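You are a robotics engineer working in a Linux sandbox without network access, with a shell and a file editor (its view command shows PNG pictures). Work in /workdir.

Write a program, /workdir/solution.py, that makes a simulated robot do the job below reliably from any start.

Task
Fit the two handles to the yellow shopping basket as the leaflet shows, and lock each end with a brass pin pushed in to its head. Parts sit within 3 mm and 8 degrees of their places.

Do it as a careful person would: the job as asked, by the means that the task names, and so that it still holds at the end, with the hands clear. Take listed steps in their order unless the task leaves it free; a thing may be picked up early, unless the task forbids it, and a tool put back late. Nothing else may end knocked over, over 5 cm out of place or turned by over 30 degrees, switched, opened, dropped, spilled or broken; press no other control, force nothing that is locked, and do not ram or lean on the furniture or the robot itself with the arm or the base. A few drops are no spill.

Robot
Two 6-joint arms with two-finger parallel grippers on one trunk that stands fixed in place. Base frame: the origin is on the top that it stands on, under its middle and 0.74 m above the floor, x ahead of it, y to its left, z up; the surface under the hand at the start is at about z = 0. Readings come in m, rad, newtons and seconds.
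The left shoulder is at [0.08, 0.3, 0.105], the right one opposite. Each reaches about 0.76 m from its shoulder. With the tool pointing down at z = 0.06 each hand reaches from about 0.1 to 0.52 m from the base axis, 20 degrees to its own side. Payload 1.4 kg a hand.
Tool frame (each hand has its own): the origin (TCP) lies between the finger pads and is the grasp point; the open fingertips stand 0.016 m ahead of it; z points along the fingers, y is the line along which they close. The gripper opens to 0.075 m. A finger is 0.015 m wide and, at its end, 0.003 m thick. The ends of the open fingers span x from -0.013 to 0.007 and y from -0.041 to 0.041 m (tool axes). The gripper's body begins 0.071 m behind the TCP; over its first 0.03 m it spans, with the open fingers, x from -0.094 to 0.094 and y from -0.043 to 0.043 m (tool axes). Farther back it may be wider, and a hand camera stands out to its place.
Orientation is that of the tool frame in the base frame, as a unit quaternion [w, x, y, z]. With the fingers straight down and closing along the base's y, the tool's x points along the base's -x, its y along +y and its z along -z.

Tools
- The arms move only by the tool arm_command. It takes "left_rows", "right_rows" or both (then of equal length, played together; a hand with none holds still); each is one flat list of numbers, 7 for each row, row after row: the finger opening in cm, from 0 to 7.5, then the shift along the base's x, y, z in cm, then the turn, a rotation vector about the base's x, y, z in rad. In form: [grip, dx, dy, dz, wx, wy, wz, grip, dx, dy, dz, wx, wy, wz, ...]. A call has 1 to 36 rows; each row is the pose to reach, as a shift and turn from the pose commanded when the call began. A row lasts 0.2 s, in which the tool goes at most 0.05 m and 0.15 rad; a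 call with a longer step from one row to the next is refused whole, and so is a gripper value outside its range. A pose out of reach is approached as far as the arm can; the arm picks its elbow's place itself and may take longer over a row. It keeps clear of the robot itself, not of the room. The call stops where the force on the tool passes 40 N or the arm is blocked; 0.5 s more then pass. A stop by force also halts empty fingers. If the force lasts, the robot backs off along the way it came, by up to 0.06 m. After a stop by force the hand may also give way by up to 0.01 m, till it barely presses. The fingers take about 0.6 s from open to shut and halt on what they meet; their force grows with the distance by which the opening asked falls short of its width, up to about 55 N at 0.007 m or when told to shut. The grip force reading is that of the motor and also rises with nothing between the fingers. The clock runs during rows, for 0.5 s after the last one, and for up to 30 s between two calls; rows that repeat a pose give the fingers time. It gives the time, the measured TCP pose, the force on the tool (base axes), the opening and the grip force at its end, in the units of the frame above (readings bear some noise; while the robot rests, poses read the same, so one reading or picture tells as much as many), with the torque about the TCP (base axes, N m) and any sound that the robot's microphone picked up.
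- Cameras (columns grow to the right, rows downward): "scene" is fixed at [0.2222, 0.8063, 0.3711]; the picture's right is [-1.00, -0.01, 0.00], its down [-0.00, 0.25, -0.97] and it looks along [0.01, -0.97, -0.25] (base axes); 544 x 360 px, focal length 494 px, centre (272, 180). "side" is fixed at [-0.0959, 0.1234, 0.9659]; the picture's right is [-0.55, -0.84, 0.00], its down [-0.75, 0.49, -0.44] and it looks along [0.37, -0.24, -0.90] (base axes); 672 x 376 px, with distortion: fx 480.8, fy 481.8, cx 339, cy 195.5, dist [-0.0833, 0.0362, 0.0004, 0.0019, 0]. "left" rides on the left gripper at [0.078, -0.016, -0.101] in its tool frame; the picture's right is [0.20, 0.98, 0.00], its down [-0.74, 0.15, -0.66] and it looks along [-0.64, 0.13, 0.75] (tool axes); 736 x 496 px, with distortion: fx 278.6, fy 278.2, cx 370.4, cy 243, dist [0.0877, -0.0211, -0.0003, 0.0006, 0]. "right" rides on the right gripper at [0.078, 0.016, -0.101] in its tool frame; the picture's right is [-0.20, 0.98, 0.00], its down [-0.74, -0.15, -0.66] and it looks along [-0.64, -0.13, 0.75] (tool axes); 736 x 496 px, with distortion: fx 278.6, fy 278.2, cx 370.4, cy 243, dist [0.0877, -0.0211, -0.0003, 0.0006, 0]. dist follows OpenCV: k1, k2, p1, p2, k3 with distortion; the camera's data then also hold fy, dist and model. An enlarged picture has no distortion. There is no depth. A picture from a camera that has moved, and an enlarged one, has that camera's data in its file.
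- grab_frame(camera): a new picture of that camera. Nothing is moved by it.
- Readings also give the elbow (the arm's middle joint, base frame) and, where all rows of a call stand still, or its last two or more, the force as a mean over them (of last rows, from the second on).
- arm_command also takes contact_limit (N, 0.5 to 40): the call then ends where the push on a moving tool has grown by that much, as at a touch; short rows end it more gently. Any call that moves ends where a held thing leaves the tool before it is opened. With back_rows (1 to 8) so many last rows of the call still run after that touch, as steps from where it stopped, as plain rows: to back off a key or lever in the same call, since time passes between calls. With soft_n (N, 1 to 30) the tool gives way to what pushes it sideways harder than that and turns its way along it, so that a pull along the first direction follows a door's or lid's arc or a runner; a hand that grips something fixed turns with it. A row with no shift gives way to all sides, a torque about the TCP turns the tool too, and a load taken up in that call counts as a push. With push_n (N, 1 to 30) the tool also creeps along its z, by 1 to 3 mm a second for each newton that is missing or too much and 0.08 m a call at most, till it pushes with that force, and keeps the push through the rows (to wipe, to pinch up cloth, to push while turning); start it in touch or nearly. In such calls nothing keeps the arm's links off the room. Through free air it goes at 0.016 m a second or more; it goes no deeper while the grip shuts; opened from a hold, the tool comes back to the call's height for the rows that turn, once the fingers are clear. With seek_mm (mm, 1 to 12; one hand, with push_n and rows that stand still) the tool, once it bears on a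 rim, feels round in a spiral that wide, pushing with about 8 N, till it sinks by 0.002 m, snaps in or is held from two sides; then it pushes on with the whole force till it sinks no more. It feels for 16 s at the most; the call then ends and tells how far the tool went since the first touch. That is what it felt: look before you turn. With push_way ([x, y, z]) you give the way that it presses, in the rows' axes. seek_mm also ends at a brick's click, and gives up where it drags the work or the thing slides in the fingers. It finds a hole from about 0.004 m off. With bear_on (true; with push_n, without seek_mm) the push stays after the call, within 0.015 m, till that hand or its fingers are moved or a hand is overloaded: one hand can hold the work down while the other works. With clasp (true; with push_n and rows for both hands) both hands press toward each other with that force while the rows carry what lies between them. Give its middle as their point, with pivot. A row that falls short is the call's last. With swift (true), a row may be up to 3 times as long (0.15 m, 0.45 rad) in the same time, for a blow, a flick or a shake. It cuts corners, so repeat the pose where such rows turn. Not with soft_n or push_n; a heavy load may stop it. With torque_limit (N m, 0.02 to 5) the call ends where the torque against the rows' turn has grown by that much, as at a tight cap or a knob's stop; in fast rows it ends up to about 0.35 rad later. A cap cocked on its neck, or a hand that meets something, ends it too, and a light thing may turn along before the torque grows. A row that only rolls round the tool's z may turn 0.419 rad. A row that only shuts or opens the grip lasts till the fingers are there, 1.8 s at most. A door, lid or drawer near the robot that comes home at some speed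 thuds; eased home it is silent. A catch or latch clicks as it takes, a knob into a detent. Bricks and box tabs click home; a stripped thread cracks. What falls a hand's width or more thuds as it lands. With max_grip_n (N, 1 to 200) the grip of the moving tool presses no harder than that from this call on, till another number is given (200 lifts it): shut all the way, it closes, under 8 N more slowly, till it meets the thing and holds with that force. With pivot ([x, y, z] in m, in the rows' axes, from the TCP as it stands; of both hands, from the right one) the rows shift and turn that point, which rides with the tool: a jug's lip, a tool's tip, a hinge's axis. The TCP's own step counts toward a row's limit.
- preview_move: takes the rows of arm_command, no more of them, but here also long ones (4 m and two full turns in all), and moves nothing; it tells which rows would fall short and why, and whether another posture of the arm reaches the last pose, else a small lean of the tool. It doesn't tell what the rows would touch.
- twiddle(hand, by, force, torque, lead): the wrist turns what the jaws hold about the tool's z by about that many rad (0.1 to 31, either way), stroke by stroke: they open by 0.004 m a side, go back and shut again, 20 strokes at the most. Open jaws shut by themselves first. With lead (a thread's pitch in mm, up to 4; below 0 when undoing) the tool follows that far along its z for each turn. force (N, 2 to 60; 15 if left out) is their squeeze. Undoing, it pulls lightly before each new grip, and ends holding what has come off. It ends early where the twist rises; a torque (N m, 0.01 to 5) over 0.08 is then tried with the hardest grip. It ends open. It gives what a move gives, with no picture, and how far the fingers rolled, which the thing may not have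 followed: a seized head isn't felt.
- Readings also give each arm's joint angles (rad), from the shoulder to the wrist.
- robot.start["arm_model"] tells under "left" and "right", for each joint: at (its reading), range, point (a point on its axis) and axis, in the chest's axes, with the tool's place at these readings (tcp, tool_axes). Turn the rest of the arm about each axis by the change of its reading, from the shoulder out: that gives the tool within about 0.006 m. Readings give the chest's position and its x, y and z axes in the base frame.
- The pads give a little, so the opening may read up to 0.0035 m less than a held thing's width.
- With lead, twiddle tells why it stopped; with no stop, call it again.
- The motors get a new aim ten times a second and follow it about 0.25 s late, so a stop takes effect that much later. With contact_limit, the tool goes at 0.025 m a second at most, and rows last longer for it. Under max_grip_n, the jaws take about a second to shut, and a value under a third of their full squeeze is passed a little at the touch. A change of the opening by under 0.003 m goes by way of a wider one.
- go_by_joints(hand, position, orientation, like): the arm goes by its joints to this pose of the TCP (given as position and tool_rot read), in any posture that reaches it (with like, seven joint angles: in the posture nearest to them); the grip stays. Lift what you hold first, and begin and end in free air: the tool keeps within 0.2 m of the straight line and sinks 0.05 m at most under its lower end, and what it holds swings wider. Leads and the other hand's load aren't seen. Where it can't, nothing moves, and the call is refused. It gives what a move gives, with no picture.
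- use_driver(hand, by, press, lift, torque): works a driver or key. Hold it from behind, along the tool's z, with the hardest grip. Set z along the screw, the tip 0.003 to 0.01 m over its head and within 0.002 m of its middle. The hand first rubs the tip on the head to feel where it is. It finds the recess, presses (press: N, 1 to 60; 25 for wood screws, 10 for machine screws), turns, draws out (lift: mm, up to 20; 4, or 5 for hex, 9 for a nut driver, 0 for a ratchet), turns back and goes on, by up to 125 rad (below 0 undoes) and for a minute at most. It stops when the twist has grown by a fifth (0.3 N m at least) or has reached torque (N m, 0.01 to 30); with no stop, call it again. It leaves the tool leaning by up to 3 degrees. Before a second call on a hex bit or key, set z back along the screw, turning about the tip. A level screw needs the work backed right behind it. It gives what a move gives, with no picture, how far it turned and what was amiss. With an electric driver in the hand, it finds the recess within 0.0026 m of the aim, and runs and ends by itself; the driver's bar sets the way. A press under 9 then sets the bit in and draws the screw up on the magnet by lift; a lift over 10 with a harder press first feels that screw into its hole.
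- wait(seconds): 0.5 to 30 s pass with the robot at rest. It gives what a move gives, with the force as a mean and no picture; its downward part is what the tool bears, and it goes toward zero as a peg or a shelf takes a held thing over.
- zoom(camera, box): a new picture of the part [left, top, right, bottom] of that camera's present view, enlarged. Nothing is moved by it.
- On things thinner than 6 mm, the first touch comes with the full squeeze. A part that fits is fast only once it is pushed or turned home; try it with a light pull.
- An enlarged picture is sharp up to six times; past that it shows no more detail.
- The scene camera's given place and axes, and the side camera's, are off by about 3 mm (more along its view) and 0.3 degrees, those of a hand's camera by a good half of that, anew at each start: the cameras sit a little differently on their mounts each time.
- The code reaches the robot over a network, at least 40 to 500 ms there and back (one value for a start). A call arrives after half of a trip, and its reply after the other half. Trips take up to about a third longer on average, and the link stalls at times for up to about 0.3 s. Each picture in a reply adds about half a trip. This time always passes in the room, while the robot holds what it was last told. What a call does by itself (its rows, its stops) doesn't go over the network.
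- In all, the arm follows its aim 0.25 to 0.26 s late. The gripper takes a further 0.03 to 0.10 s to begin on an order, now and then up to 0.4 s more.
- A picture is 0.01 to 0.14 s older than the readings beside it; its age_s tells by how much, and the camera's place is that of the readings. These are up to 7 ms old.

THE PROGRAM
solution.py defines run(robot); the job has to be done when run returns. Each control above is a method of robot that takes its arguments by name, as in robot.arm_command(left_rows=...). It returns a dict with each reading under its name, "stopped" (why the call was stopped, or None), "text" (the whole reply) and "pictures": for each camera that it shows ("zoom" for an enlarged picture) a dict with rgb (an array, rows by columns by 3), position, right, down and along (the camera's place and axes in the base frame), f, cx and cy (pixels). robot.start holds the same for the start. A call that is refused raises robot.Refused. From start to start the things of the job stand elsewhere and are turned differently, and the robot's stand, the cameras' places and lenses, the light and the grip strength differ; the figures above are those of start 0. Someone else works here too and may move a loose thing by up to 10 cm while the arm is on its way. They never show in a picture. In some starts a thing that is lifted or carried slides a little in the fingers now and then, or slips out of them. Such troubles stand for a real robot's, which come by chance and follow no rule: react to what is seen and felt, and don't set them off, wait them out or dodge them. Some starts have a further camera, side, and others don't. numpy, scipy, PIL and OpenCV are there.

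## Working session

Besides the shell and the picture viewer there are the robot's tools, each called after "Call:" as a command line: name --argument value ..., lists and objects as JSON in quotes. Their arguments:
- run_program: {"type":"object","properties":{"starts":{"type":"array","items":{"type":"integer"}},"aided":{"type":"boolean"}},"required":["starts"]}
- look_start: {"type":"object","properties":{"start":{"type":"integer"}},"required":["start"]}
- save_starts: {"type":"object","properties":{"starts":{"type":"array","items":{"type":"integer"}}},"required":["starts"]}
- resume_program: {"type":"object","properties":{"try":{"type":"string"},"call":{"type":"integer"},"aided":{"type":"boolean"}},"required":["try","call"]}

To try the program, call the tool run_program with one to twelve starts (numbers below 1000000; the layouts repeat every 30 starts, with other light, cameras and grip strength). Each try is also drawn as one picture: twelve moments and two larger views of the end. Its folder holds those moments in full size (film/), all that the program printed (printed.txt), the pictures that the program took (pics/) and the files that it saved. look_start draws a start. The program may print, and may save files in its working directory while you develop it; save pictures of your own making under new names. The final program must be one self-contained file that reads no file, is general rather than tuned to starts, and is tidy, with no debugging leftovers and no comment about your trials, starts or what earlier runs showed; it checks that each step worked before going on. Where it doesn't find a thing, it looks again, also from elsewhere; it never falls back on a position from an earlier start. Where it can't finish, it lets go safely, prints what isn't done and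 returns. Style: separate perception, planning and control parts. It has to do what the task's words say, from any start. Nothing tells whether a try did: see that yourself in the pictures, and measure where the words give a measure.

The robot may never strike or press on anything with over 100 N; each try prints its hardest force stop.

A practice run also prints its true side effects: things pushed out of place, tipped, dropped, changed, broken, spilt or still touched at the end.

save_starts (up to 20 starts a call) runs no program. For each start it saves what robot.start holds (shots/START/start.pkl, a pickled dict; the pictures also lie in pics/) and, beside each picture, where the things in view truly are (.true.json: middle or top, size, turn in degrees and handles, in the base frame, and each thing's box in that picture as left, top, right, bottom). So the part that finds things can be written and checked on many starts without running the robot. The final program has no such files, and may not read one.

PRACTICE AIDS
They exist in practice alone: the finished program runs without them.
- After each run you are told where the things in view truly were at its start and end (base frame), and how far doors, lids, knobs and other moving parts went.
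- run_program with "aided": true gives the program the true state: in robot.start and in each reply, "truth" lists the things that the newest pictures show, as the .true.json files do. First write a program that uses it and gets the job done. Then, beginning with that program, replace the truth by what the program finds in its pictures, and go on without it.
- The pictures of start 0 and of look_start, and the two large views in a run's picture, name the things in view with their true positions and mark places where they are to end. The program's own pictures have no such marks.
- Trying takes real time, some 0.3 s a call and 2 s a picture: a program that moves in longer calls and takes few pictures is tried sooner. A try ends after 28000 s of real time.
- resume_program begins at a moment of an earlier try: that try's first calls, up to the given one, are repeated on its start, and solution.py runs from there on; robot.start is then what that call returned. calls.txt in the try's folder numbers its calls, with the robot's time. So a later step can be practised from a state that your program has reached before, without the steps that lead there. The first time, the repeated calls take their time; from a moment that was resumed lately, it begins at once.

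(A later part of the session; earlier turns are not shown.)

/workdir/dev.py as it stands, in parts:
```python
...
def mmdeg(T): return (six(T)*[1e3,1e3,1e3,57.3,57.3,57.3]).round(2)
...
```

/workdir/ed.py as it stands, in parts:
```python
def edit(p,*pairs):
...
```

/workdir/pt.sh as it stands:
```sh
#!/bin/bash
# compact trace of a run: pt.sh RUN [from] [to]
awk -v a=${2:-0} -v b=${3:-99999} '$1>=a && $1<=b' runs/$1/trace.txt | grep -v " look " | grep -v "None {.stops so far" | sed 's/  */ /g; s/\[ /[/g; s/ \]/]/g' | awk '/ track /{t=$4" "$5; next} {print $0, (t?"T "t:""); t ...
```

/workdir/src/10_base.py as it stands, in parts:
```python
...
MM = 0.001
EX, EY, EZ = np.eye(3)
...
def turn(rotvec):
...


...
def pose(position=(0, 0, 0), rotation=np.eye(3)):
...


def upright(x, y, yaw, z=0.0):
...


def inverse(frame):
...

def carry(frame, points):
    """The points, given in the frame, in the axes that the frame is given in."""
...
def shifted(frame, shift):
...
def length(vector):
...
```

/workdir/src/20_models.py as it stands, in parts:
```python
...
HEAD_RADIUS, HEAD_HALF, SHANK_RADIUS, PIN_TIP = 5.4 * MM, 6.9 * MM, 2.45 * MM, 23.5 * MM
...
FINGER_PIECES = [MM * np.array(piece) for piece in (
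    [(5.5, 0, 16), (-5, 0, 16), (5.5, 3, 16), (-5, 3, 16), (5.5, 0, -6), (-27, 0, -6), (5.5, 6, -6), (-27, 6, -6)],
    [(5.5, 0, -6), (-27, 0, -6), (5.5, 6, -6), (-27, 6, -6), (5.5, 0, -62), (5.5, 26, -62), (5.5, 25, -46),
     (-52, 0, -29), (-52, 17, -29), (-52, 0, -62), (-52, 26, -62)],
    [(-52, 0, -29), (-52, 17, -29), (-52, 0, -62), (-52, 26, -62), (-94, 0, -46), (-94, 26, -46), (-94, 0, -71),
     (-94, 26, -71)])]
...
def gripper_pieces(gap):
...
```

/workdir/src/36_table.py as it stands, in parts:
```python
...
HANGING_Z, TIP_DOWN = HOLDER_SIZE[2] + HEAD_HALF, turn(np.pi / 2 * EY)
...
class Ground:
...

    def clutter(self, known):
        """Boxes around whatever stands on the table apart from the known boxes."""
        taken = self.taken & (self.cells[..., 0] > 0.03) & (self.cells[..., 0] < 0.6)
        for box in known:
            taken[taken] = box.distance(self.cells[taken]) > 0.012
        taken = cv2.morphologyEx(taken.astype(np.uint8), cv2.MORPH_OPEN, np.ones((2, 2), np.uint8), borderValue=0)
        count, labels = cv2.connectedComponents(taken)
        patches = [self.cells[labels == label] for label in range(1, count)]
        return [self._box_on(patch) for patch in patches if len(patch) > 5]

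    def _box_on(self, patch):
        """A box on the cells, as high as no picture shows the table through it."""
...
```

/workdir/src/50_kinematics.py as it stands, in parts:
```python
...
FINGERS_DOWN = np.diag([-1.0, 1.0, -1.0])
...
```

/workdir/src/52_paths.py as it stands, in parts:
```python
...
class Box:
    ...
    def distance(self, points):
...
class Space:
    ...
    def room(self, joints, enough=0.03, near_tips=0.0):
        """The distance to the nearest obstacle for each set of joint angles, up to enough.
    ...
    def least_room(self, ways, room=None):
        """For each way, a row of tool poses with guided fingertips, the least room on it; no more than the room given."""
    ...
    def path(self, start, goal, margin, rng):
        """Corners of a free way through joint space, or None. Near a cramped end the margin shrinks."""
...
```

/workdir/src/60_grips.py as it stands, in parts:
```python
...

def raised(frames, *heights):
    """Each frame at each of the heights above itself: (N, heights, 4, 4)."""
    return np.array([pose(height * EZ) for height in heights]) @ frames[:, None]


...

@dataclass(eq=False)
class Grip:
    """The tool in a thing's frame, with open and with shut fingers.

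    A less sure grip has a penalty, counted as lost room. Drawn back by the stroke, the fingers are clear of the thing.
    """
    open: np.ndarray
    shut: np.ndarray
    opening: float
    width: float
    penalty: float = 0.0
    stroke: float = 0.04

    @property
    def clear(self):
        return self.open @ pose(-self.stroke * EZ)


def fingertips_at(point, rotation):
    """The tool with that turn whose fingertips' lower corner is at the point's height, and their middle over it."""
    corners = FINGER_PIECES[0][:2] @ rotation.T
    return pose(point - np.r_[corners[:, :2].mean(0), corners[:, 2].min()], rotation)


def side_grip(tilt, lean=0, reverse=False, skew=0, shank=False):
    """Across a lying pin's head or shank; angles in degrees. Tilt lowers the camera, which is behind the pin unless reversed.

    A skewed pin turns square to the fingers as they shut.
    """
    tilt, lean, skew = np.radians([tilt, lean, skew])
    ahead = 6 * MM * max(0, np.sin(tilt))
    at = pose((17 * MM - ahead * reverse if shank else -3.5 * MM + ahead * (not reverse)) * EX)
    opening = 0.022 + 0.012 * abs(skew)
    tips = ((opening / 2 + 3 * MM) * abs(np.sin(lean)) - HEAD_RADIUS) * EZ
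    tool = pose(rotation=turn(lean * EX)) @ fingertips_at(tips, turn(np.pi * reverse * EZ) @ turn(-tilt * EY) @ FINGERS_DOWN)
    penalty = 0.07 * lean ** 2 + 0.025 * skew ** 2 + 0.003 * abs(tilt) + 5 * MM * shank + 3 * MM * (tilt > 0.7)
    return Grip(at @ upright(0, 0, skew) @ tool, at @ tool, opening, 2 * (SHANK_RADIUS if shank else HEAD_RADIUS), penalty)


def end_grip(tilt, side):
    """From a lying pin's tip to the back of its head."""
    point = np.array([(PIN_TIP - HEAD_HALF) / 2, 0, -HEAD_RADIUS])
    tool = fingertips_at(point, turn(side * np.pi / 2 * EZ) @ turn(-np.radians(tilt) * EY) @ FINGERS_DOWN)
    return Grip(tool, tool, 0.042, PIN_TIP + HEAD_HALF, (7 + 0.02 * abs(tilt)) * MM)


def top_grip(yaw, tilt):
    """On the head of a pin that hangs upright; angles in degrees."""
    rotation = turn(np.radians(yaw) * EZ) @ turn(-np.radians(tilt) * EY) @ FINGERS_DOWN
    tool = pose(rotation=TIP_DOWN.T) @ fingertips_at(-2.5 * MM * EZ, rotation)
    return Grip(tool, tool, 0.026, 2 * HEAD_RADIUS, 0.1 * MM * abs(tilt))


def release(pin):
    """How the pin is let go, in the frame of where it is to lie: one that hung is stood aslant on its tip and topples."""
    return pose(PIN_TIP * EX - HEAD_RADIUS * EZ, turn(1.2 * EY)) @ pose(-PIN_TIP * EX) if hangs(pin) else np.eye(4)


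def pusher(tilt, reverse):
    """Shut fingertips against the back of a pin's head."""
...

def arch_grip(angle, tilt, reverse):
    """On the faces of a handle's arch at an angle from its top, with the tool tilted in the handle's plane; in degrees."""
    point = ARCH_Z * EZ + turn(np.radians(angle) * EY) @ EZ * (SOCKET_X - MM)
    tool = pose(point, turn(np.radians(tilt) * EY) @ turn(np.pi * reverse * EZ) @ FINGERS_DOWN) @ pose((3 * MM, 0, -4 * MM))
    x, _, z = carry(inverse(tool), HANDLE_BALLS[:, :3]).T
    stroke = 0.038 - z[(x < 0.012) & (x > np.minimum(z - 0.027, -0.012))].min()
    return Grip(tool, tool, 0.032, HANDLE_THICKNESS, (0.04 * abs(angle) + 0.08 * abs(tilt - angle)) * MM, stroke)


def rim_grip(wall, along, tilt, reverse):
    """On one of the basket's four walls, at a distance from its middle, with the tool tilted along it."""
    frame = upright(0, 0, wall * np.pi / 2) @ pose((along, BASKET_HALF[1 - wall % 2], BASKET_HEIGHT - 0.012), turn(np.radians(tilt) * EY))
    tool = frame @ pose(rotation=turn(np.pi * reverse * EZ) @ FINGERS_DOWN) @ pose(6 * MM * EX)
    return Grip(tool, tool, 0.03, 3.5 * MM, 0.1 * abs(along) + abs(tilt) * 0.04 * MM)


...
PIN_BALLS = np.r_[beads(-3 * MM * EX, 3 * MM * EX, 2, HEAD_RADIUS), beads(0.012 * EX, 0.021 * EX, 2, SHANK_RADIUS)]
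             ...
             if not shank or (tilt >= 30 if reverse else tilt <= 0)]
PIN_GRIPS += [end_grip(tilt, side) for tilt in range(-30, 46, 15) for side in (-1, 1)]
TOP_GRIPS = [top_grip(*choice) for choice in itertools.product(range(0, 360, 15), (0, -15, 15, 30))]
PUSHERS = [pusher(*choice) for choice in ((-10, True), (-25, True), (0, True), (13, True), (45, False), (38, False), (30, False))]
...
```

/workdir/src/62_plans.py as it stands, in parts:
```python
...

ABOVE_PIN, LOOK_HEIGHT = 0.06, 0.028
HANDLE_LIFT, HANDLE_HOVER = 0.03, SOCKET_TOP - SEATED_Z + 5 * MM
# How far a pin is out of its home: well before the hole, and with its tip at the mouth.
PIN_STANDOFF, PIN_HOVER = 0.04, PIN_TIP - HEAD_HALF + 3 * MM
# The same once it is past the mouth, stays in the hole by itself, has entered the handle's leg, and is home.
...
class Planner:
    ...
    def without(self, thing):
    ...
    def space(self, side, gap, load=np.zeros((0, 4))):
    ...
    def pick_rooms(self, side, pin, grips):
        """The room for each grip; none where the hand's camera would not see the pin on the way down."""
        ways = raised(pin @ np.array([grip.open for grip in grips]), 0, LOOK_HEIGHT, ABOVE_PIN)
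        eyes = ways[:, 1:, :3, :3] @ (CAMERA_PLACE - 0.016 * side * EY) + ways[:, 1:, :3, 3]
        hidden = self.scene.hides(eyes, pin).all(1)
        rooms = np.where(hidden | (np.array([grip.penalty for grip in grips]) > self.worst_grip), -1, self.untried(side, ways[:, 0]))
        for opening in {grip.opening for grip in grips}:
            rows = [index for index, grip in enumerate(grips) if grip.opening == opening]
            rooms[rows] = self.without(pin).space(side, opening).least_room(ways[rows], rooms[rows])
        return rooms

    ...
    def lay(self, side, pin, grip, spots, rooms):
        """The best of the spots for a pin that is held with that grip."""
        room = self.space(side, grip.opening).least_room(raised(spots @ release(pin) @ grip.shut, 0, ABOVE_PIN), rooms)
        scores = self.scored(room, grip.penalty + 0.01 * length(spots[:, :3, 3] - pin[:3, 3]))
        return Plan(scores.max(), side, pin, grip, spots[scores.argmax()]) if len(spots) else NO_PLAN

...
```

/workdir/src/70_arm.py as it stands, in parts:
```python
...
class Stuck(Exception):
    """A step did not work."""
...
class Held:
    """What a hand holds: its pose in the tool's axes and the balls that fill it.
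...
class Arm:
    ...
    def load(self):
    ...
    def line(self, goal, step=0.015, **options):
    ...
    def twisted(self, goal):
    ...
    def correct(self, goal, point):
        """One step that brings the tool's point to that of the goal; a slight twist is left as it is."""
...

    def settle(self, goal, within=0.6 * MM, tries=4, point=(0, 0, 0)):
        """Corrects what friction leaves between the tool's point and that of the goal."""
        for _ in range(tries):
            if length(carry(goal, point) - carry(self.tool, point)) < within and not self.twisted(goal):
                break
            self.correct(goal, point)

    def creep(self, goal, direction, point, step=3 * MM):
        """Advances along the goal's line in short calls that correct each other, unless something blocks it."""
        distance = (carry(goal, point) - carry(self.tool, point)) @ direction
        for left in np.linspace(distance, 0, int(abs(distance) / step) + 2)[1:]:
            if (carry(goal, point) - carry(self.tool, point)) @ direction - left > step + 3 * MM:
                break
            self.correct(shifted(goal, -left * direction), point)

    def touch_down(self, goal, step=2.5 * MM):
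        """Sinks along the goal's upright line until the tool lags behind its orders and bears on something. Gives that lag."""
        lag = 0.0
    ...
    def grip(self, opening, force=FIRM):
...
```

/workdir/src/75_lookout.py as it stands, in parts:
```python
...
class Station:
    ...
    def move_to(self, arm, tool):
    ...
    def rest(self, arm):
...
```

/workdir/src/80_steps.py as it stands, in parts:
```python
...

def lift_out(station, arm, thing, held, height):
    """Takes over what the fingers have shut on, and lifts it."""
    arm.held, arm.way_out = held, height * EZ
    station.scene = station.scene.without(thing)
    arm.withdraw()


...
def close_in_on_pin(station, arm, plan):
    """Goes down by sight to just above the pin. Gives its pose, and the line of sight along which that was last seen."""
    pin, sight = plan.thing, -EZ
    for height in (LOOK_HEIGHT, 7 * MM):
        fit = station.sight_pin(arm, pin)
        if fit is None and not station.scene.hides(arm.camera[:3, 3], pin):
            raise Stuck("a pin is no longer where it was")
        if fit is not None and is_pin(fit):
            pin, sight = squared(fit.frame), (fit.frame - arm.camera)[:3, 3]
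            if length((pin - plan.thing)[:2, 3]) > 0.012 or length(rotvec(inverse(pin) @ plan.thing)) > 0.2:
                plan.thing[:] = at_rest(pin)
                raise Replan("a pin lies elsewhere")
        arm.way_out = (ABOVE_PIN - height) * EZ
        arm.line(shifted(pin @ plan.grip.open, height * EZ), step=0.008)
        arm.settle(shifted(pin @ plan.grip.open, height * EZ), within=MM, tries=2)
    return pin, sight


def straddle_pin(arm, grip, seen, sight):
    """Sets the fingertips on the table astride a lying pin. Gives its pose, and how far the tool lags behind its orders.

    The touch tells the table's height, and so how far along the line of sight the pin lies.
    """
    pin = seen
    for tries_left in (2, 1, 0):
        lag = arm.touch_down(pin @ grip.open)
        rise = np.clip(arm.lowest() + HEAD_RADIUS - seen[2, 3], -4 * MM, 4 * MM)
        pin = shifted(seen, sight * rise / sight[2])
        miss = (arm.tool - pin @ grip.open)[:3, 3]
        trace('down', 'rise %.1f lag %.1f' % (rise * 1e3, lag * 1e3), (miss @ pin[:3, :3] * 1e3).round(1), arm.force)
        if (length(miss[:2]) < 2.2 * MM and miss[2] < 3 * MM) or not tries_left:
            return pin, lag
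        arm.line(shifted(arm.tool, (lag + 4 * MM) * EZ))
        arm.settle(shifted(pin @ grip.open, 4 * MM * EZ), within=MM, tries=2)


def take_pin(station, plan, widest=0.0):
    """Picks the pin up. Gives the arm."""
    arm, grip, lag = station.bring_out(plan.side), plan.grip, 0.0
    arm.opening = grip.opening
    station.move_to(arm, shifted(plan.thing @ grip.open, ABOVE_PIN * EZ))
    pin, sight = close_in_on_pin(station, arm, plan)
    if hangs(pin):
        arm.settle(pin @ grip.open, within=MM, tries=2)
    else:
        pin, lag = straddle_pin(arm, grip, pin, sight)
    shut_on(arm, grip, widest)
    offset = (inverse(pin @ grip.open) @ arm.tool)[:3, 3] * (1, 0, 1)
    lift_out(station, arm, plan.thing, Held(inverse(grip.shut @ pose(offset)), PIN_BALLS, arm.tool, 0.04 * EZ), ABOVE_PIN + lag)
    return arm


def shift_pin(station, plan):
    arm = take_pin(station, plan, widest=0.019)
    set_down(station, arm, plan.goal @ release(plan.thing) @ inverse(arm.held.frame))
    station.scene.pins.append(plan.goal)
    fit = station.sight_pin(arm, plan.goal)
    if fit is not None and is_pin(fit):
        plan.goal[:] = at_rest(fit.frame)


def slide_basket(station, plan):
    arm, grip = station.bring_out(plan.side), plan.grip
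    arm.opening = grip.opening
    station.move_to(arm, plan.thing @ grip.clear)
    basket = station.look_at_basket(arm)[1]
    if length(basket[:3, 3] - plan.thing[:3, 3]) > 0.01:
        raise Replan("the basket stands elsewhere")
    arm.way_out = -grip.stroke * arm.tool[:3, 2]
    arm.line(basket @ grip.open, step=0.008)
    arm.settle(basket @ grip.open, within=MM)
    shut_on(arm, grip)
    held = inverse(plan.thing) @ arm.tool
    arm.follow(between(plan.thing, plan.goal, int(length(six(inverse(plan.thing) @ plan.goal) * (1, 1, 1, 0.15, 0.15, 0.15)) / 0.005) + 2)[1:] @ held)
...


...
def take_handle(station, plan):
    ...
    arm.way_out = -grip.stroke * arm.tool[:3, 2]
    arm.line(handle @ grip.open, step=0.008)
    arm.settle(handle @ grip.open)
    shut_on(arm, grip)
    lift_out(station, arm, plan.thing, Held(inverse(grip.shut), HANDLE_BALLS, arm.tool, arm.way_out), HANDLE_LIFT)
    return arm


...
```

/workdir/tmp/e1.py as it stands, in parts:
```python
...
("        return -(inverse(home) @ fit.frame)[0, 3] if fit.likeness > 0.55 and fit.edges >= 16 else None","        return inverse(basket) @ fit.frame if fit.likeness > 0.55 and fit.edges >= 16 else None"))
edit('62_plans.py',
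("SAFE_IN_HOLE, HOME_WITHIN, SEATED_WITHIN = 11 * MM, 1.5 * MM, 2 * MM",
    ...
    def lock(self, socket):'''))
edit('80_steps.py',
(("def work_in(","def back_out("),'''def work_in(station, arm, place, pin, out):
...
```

View /workdir/tmp/a.png

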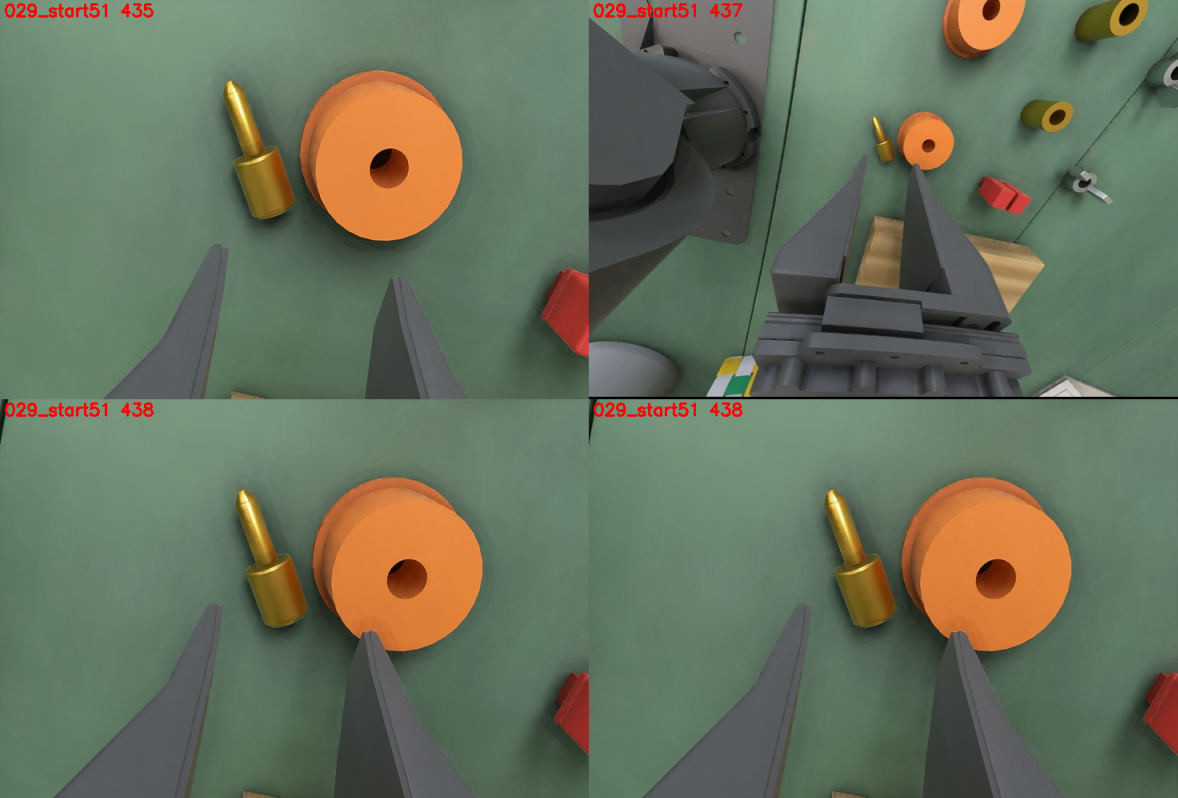

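```bash
cd /workdir; cat > tmp/e3.py <<'E'
import sys; sys.path.insert(0,'/workdir')
from ed import edit
edit('60_grips.py',
("def raised(frames, *heights):",'ABOVE_PIN, LOOK_HEIGHT = 0.06, 0.028\n\n\ndef raised(frames, *heights):'),
(("@dataclass(eq=False)\nclass Grip:","def fingertips_at"),'''@dataclass(eq=False)
class Grip:
    """The tool in a thing's frame, with open and with shut fingers.

    A less sure grip has a penalty, counted as lost room. The hand comes from the direction up, and so far along it as
    the stroke the fingers are clear of the thing. Laid is the tool in the frame of where a pin is to come to rest.
    """
    open: np.ndarray
    shut: np.ndarray
    opening: float
    width: float
    penalty: float = 0.0
    stroke: float = 0.04
    up: np.ndarray = None
    laid: np.ndarray = None

    def __post_init__(self):
        self.up = -self.open[:3, 2] if self.up is None else self.up
        self.laid = self.shut if self.laid is None else self.laid
        self.clear = self.over(self.stroke)
        self.way_down = np.array([self.over(height) for height in (0, LOOK_HEIGHT, ABOVE_PIN)])

    def over(self, height):
        return shifted(self.open, height * self.up)


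def pointing_down(tilt, yaw=0.0):
    """The tool's turn with the fingers down and then tilted so as to lower the camera; in degrees."""
    return turn(np.radians(yaw) * EZ) @ turn(-np.radians(tilt) * EY) @ FINGERS_DOWN


'''),
(("def side_grip(","def arch_grip("),'''def side_grip(tilt, lean=0, reverse=False, skew=0, shank=False):
    """Across a lying pin's head or shank; angles in degrees. The camera is behind the pin unless reversed.

    A skewed pin turns square to the fingers as they shut.
    """
    rotation = pointing_down(tilt, 180 * reverse)
    tilt, lean, skew = np.radians([tilt, lean, skew])
    ahead = 6 * MM * max(0, np.sin(tilt))
    at = pose((17 * MM - ahead * reverse if shank else -3.5 * MM + ahead * (not reverse)) * EX)
    opening = 0.022 + 0.012 * abs(skew)
    tool = pose(rotation=turn(lean * EX)) @ fingertips_at(((opening / 2 + 3 * MM) * abs(np.sin(lean)) - HEAD_RADIUS) * EZ, rotation)
    penalty = 0.07 * lean ** 2 + 0.025 * skew ** 2 + 0.003 * abs(tilt) + 5 * MM * shank + 3 * MM * (tilt > 0.7)
    return Grip(at @ upright(0, 0, skew) @ tool, at @ tool, opening, 2 * (SHANK_RADIUS if shank else HEAD_RADIUS), penalty, up=EZ)


def end_grip(tilt, yaw):
    """From a lying pin's tip to the back of its head."""
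    tool = fingertips_at(np.array([(PIN_TIP - HEAD_HALF) / 2, 0, -HEAD_RADIUS]), pointing_down(tilt, yaw))
    return Grip(tool, tool, 0.042, PIN_TIP + HEAD_HALF, (7 + 0.02 * abs(tilt)) * MM)


def top_grip(tilt, yaw):
    """On the head of a pin that hangs upright. It is laid down tip first, the flatter the more the camera is raised."""
    tool = pose(rotation=TIP_DOWN.T) @ fingertips_at(-2.5 * MM * EZ, pointing_down(tilt, yaw))
    tip = pose((PIN_TIP, 0, 1.5 * MM - HEAD_RADIUS), pointing_down(42) @ tool[:3, :3].T)
    return Grip(tool, tool, 0.026, 2 * HEAD_RADIUS, 0.25 * MM * (tilt + 30), up=-EX, laid=tip @ pose(-PIN_TIP * EX) @ tool)


def pusher(tilt, reverse):
    """Shut fingertips against the back of a pin's head."""
    tool = pose((-HEAD_HALF, 0, -2.5 * MM), pointing_down(tilt, 180 * reverse)) @ pose(-FINGER_PIECES[0][0 if reverse else 1])
    return Grip(tool, tool, 0, 0)


'''),
("turn(np.radians(tilt) * EY) @ turn(np.pi * reverse * EZ) @ FINGERS_DOWN) @ pose((3","turn(np.radians(tilt) * EY) @ pointing_down(0, 180 * reverse)) @ pose((3"),
("pose(rotation=turn(np.pi * reverse * EZ) @ FINGERS_DOWN) @ pose(6 * MM * EX)","pose(rotation=pointing_down(0, 180 * reverse)) @ pose(6 * MM * EX)"),
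("[end_grip(tilt, side) for tilt in range(-30, 46, 15) for side in (-1, 1)]","[end_grip(tilt, yaw) for tilt in range(-30, 46, 5) for yaw in (-90, 90)]"),
("itertools.product(range(0, 360, 15), (0, -15, 15, 30))","itertools.product((-30, -22, -12, 0, 15), range(0, 360, 15))"))
edit('62_plans.py',
("ABOVE_PIN, LOOK_HEIGHT = 0.06, 0.028\n",""),
("        ways = raised(pin @ np.array([grip.open for grip in grips]), 0, LOOK_HEIGHT, ABOVE_PIN)\n","        ways = pin @ np.array([grip.way_down for grip in grips])\n"),
("""        for opening in {grip.opening for grip in grips}:
            rows = [index for index, grip in enumerate(grips) if grip.opening == opening]
            rooms[rows] = self.without(pin).space(side, opening).least_room(ways[rows], rooms[rows])
""","""        for gap in {gap for grip in grips for gap in (grip.opening, grip.width)}:
            rows = [index for index, grip in enumerate(grips) if gap in (grip.opening, grip.width)]
            rooms[rows] = self.without(pin).space(side, gap).least_room(ways[rows], rooms[rows])
"""),
("raised(spots @ release(pin) @ grip.shut, 0, ABOVE_PIN)","raised(spots @ grip.laid, 0, ABOVE_PIN)"))
edit('80_steps.py',
("def lift_out(station, arm, thing, held, height):","def lift_out(station, arm, thing, held, shift):"),
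("held, height * EZ\n    station.scene = station","held, shift\n    station.scene = station"),
("""        arm.way_out = (ABOVE_PIN - height) * EZ
        arm.line(shifted(pin @ plan.grip.open, height * EZ), step=0.008)
        arm.settle(shifted(pin @ plan.grip.open, height * EZ), within=MM, tries=2)
""","""        arm.way_out = (ABOVE_PIN - height) * pin[:3, :3] @ plan.grip.up
        arm.reach_in(pin @ plan.grip.over(height), within=MM, tries=2)
"""),
("        arm.settle(shifted(pin @ grip.open, 4 * MM * EZ), within=MM, tries=2)","        arm.settle(pin @ grip.over(4 * MM), within=MM, tries=2)"),
("station.move_to(arm, shifted(plan.thing @ grip.open, ABOVE_PIN * EZ))","station.move_to(arm, plan.thing @ grip.over(ABOVE_PIN))"),
("    lift_out(station, arm, plan.thing, Held(inverse(grip.shut @ pose(offset)), PIN_BALLS, arm.tool, 0.04 * EZ), ABOVE_PIN + lag)",
 "    held = Held(inverse(grip.shut @ pose(offset)), PIN_BALLS, arm.tool, 0.04 * EZ)\n    lift_out(station, arm, plan.thing, held, ABOVE_PIN * pin[:3, :3] @ grip.up + lag * EZ)"),
("plan.goal @ release(plan.thing) @ inverse(arm.held.frame))","plan.goal @ plan.grip.laid @ inverse(arm.held.frame @ plan.grip.shut))"),
("    arm.line(basket @ grip.open, step=0.008)\n    arm.settle(basket @ grip.open, within=MM)\n","    arm.reach_in(basket @ grip.open, within=MM)\n"),
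("    arm.line(handle @ grip.open, step=0.008)\n    arm.settle(handle @ grip.open)\n","    arm.reach_in(handle @ grip.open)\n"),
("arm.tool, arm.way_out), HANDLE_LIFT)","arm.tool, arm.way_out), HANDLE_LIFT * EZ)"))
edit('70_arm.py',
(("    def settle(","    def creep("),'''    def settle(self, goal, within=0.6 * MM, tries=4, point=(0, 0, 0)):
        """Corrects what friction leaves between the tool's point and that of the goal, unless something holds it back."""
        miss = np.inf
        for _ in range(tries):
            before, miss = miss, length(carry(goal, point) - carry(self.tool, point))
            if (miss < within and not self.twisted(goal)) or miss > max(4 * MM, 0.8 * before):
                break
            self.correct(goal, point)

    def reach_in(self, goal, **exactness):
        """Goes slowly to a pose that is close to a thing."""
        self.line(goal, step=0.008)
        if length((goal - self.tool)[:3, 3]) > 7 * MM:
            raise Stuck(f"something is in the {self.name} hand's way")
        self.settle(goal, **exactness)

'''))
edit('36_table.py',
(("    def clutter(self, known):","        count, labels"),'''    def clutter(self, known):
        """Boxes around whatever stands on the table apart from the known boxes; close to those, only what reaches in."""
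        taken = self.taken & (self.cells[..., 0] > 0.03) & (self.cells[..., 0] < 0.6)
        apart = np.zeros(taken.shape)
        apart[taken] = np.min([box.distance(self.cells[taken]) for box in known], 0)
        cores = cv2.morphologyEx((apart > 0.012).astype(np.uint8), cv2.MORPH_OPEN, np.ones((2, 2), np.uint8), borderValue=0)
'''),
("""        count, labels = cv2.connectedComponents(taken)
        patches = [self.cells[labels == label] for label in range(1, count)]
        return [self._box_on(patch) for patch in patches if len(patch) > 5]
""","""        count, labels = cv2.connectedComponents(cores)
        cores = [(labels == label).astype(np.uint8) for label in range(1, count) if np.sum(labels == label) > 5]
        return [self._box_on(self.cells[cv2.dilate(core, np.ones((5, 5), np.uint8)) * apart > 5 * MM]) for core in cores]
"""))
E
python tmp/e3.py; cat > tmp/sh.py <<'E'
import sys; sys.path.insert(0,'/workdir')
from dev import *
# shortfall after slow approach lines, in past runs
out=[]
for r in sorted(glob.glob('runs/029_*')):
    L=pickle.load(open(r+'/dump.pkl','rb'))
    for p,e in zip(L,L[1:]):
        if e['name']!='arm_command': continue
        h='left' if 'left_rows' in e['kw'] else 'right'; rows=np.reshape(e['kw'][h+'_rows'],(-1,7))
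        if len(rows)<3 or len(rows)>9 or length(np.diff(rows[:,1:4],axis=0)).max()>.81 or rows[-1,3]>-1: continue
        m=length(np.array(p['read'][h+'_position'])+rows[-1,1:4]/100-e['read'][h+'_position']); out.append((m,r,e['n']))
out.sort(); print(len(out),np.percentile([o[0]*1e3 for o in out],[50,90,99]).round(1),[(round(m*1e3,1),r[9:],n) for m,r,n in out[-14:]])
g=TOP_GRIPS[3]; print(mmdeg(g.laid),mmdeg(g.laid@inverse(g.shut)),(g.laid@inverse(g.shut))[:3,0],carry(g.laid,np.concatenate(gripper_pieces(.01)))[:,2].min())
E
python tmp/sh.py; python simplan.py "[18,12,3,11,19,21,23]"
```

```text
225 [ 1.8  3.7 17.3] [(np.float64(4.5), 'start51', 758), (np.float64(4.7), 'start51', 226), (np.float64(4.8), 'start47', 451), (np.float64(5.2), 'start36', 225), (np.float64(9.0), 'start51', 439), (np.float64(12.2), 'start33', 231), (np.float64(12.8), 'start48', 445), (np.float64(13.8), 'start48', 491), (np.float64(14.0), 'start48', 398), (np.float64(14.7), 'start44', 476), (np.float64(16.0), 'start48', 589), (np.float64(17.7), 'start40', 375), (np.float64(18.7), 'start48', 539), (np.float64(25.9), 'start48', 641)]
[ -9.49   0.    15.46   0.   138.01   0.  ] [ 1.15  0.    3.36 44.62 17.06 -7.07] [ 0.9511 -0.     -0.309 ] -0.00011240919127587616
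18 HL(p2,22) HR(p2,22) PR(f2.0,13) PL(f4.2,8) PR(f3.4,8) !sL(p7) PR(f1.6,13) 25s
12 HL(p6,22) HR(p2,22) PR(f0.0,20) PL(f3.6,15) sR(p2) PR(f1.0,20) sL(p0) PR(f1.0,20) 12s
3 HL(p2,22) HR(p2,22) PL(f3.0,15) sR(p8) PL(f1.0,16) sR(p7) PL(f0.1,17) BL[0, 0, -6] PR(f1.8,8) 26s
11 HL(p1,22) BR[15, 0, 20] HR(p8,18) PR(f2.0,13) PL(f3.3,10) sL(p4) PL(f2.0,13) sL(p7) PR(f1.0,17) 30s
19 HR(p1,22) BR[0, 0, -20] HL(p8,16) PR(f0.4,17) PL(f2.0,13) sR(p3) PR(f0.0,18) sL(p0) PL(f3.0,15) 27s
21 HR(p2,12) HR(p1,22) PR(f0.0,14) PL(f3.0,15) PR(f3.5,14) sR(p8) PR(f1.0,20) 10s
23 HL(p2,22) HR(p2,22) PL(f2.2,13) PR(f2.0,8)nopush sR(p7) PR(f0.0,16) sL(p7) PL(f0.0,16) 16s
```

```bash
cd /workdir; W=130 ./pt.sh 029_start33 220 250; echo; W=130 ./pt.sh 029_start44 465 490; echo;  W=130 ./pt.sh 029_start47 270 300; echo; W=130 ./pt.sh 029_start33 425 460
```

```text
221 no basket 0.00 0 
222 STEP insert_pin -1.0 room 0.007 [-0.1 2.4 13.6 169. -1.7 -19.3] penalty 0.0028 0.007 
225 pin 0.96 98 [224.8 187.2 15.9 0. 0. -146.6] 
230 pin 0.83 85 [228.3 187.7 13.4 -0.1 -0. -146.8] 
235 down rise 4.0 lag 4.8 [-9.9 -5.5 13.] [-1.1 -2.6 6.8] 
241 down rise 0.4 lag 3.0 [-0.2 -1.8 0.2] [1.5 2.5 10.] 
242 gap 0.0092 of 0.0108 
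246 held 0.47 24 [5.1 -3.1 -0.4 0. -0.4 -0.4] 
246 TROUBLE the pin does not show between the fingers 

466 slid [-0.8 -1.4 0. 0. 0. 0.] 
466 STEP shift_pin 1.0 room -1.0 [-10.4 -2.1 12. 4.9 134.6 11.8] penalty 0.0075 0.007 
470 pin 0.75 63 [143.2 -180.2 7.8 -0.2 -0.2 -103.] 
475 pin 0.76 56 [141. -180.7 8.5 -0. -0. -104.8] 
481 down rise 0.7 lag 6.9 [2. 0.9 -0.] [-0.5 2.2 2.8] 
482 gap 0.0093 of 0.0108 

270 advance -1.0 [-1.4 -0.2 -0.2 0.1 0.3 0.4] gave 1.7 [-0.2 -1.3 0.1] [((50, -88, 89), 93), ((-49, -90, 89), 92)] 
275 head 1.00 51 [-1.2 -0.5 -0.4 -0. -3.8 0.8] eye [-0.0023 0.0782 0.1575] [((50, -88, 89), 93), ((-49, -90, 89), 93)] 
275 STEP insert_pin -1.0 room 0.008 [-7.1 2.4 13.9 169.1 1.6 17.8] penalty 0.0058 0.007 
278 pin 0.97 99 [166.2 220.5 8. 0.2 -0. 172.] 
283 pin 0.97 101 [166.9 220.1 8.9 0.1 -0. 172.] 
291 down rise 2.2 lag 9.5 [-0.8 -0.2 0.] [0.5 2.3 3.3] 
292 gap 0.0093 of 0.0108 
296 held 1.00 66 [1. 0. -0. -0. 1.1 -0.6] 
296 TROUBLE the pin cannot reach its hole as it is held 

427 advance 12.3 [-13. 0.7 0.1 -0. -0. -0.6] gave 0.4 [-0.7 1. 0.4] [((49, 88, 89), 93), ((-50, 101, 89), 90)] 
430 advance 8.5 [-9.2 0.5 -0.2 -0. -0.3 -0.2] gave 0.4 [-0.2 1.5 -0.3] [((50, 88, 89), 93), ((-49, 98, 89), 91)] 
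433 advance 4.7 [-6.7 0.3 -0.4 0.1 -0.1 -0.2] gave 1.0 [-0.3 1.8 -1.2] [((50, 89, 89), 93), ((-49, 95, 89), 91)] 
436 advance 2.2 [-2. 0.4 -0.3 0.2 -0.1 -0.1] gave 0.1 [-0.6 0.9 -0.9] [((49, 88, 89), 93), ((-50, 90, 89), 91)] 
439 advance -1.0 [-2. 0.4 -0.2 0.5 -0.1 -0.4] gave 1.9 [-0.1 1.6 -0.1] [((49, 89, 89), 93), ((-50, 90, 89), 91)] 
445 head 1.00 53 [-2.2 -0.3 -0.9 0. -5. -0.6] eye [0.0045 -0.0857 0.1766] [((49, 89, 89), 93), ((-51, 90, 89), 95)] 
445 STEP 1.0 room 0.015 [-18.6 0. 9.7 175.7 -0. 39.] penalty 0.0 0.007 
449 line up [-2.7 1.3 -1.5] [((49, 89, 89), 93), ((-51, 90, 89), 95)] 
453 no basket 0.00 0 
454 no basket 0.00 0 
454 TROUBLE the basket is not in sight 
460 no basket 0.00 0 
```

```bash
cd /workdir; ls; wc -l src/*.py; cat exp.py; cat devrun.py; cat build.sh
```

```text
__pycache__
ba.py
boxfit.py
build.sh
capfit.py
capfit2.py
cat.py
crop.py
dev.py
devrun.py
ed.py
exp.py
exp_grip.py
exp_p2.py
exp_prev.py
held.py
kin_fit.py
layouts.py
lib0.py
lib1.py
mont.py
old
pics
pinset.py
probe.py
pt.sh
runs
scenes.py
shots
simplan.py
solution.py
sphfit.py
src
start0
strip.py
strip2.py
summ.py
t.py
t2.py
tmp
v.py
visn.py
    75 src/10_base.py
    66 src/20_models.py
   242 src/30_picture.py
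   152 src/32_basket.py
   163 src/34_parts.py
   185 src/36_table.py
   121 src/50_kinematics.py
   265 src/52_paths.py
    89 src/55_calibration.py
    86 src/56_views.py
    96 src/58_scene.py
   131 src/60_grips.py
   274 src/62_plans.py
   212 src/70_arm.py
   265 src/75_lookout.py
   360 src/80_steps.py
   139 src/90_job.py
  2921 total
LIMIT=3000
MOST_TROUBLES=5
def go(robot):
    J=Job(robot); watch(robot,J.station)
    J.work(); J.report()

import pickle
np.set_printoptions(precision=4,suppress=True,linewidth=160)
class Tap:
    """development wrapper: records every call"""
    def __init__(s,robot): s.r=robot; s.start=robot.start; s.Refused=robot.Refused; s.log=[]; s.last={k:v for k,v in robot.start.items() if k not in('pictures','text','arm_model')}; s.truth=robot.start.get('truth'); s.n=0; s.note=''; s.extra=None
    def __getattr__(s,name):
        if name.startswith('__'): raise AttributeError(name)
        def call(**kw):
            s.n+=1
            r=getattr(s.r,name)(**kw)
            if 'left_position' in r: s.last={k:v for k,v in r.items() if k not in('pictures','text','truth')}
            if r.get('truth'): s.truth=r['truth']
            odd={k:r[k] for k in r if not k.startswith(('left_','right_','chest','left joints','right joints','head pan')) and k not in('time','stopped','text','pictures','truth','stops so far')}
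            if name not in('grab_frame','zoom','preview_move') and (r.get('stopped') or odd): trace('   [call',name,r.get('stopped'),odd,']')
            s.log.append(dict(n=s.n,name=name,kw=kw,read=s.last,truth=r.get('truth'),text=r['text'],note=s.note,extra=s.extra() if s.extra else None))
            return r
        return call
    def save(s): pickle.dump(s.log,open('dump.pkl','wb'))
def things(t,name): return [x for x in t or [] if x['name']==name]
def tframe(x,z=0): return upright(x['centre'][0],x['centre'][1],wrap(np.radians(x['yaw']+90),np.pi),z)
def pinframe(x): return upright(*x['centre'][:2],np.radians(x['yaw']+90),.0055)@pose((-.0083,0,0))
def mmdeg(T): return (six(T)*[1e3,1e3,1e3,57.3,57.3,57.3]).round(1)
TAP=[]
def trace(*a):
    f=lambda x:(mmdeg(x) if x.shape==(4,4) else x.round(4)) if isinstance(x,np.ndarray) else (round(float(x),4) if isinstance(x,(float,np.floating)) else x)
    with open('trace.txt','a') as o: print(('%d %.0fs'%(TAP[0].n,TAP[0].last['time'])) if TAP else '',*map(f,a),file=o)
def truths(name):
    """true places of the things of that name in the true basket's frame, mm"""
    t=TAP[0].truth; b=things(t,'shopping basket')
    if not b: return None
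    F=inverse(tframe(b[0]))
    return [(tuple((carry(F,x['centre'])*1e3).round().astype(int).tolist()),x.get('tilt')) for x in things(t,name) if x['centre'][2]>.05]
def plain(scene):
    return dict(basket=scene.basket,handles=scene.handles,pins=scene.pins,holders=scene.holders,others=[(b.frame,b.half) for b in scene.others],fitted=scene.fitted,pinned=scene.pinned)
KEPT=[]
def keep(S): 
    KEPT.append(copy.deepcopy(dict(n=TAP[0].n,scene=plain(S.scene),state=S.calibration.state,cov=S.calibration.covariance))); pickle.dump(KEPT,open('scenes.pkl','wb'))
import threading,os,time as _time,sys,traceback
LIMIT=600
def run(robot):
    robot=Tap(robot); TAP[:]=[robot]; t0=_time.time(); me=threading.get_ident()
    def bark():
        print('WATCHDOG'); print(''.join(traceback.format_stack(sys._current_frames()[me])[-5:])); sys.stdout.flush()
        try: robot.save()
        finally: os._exit(3)
    dog=threading.Timer(LIMIT,bark); dog.daemon=True; dog.start()
    try: go(robot)
    finally: dog.cancel(); robot.save(); print('real %.0f s'%(_time.time()-t0),'cpu %.0f'%_time.process_time(),'calls',robot.n,'sim',robot.last['time'])
def watch(robot,S):
    robot.extra=lambda:{a.name:(a.tool,a.mount) for a in S.arms.values()}|{'basket':S.scene.basket,'held':{a.name:a.held.frame for a in S.arms.values() if a.held},
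        'scene':copy.deepcopy(plain(S.scene)),'cal':S.calibration.state.copy(),'balls':{a.name:a.held.balls for a in S.arms.values() if a.held}}
#!/bin/sh
cd /workdir; cat src/*.py devrun.py ${1:-exp.py} > solution.py; python3 -m py_compile solution.py
```

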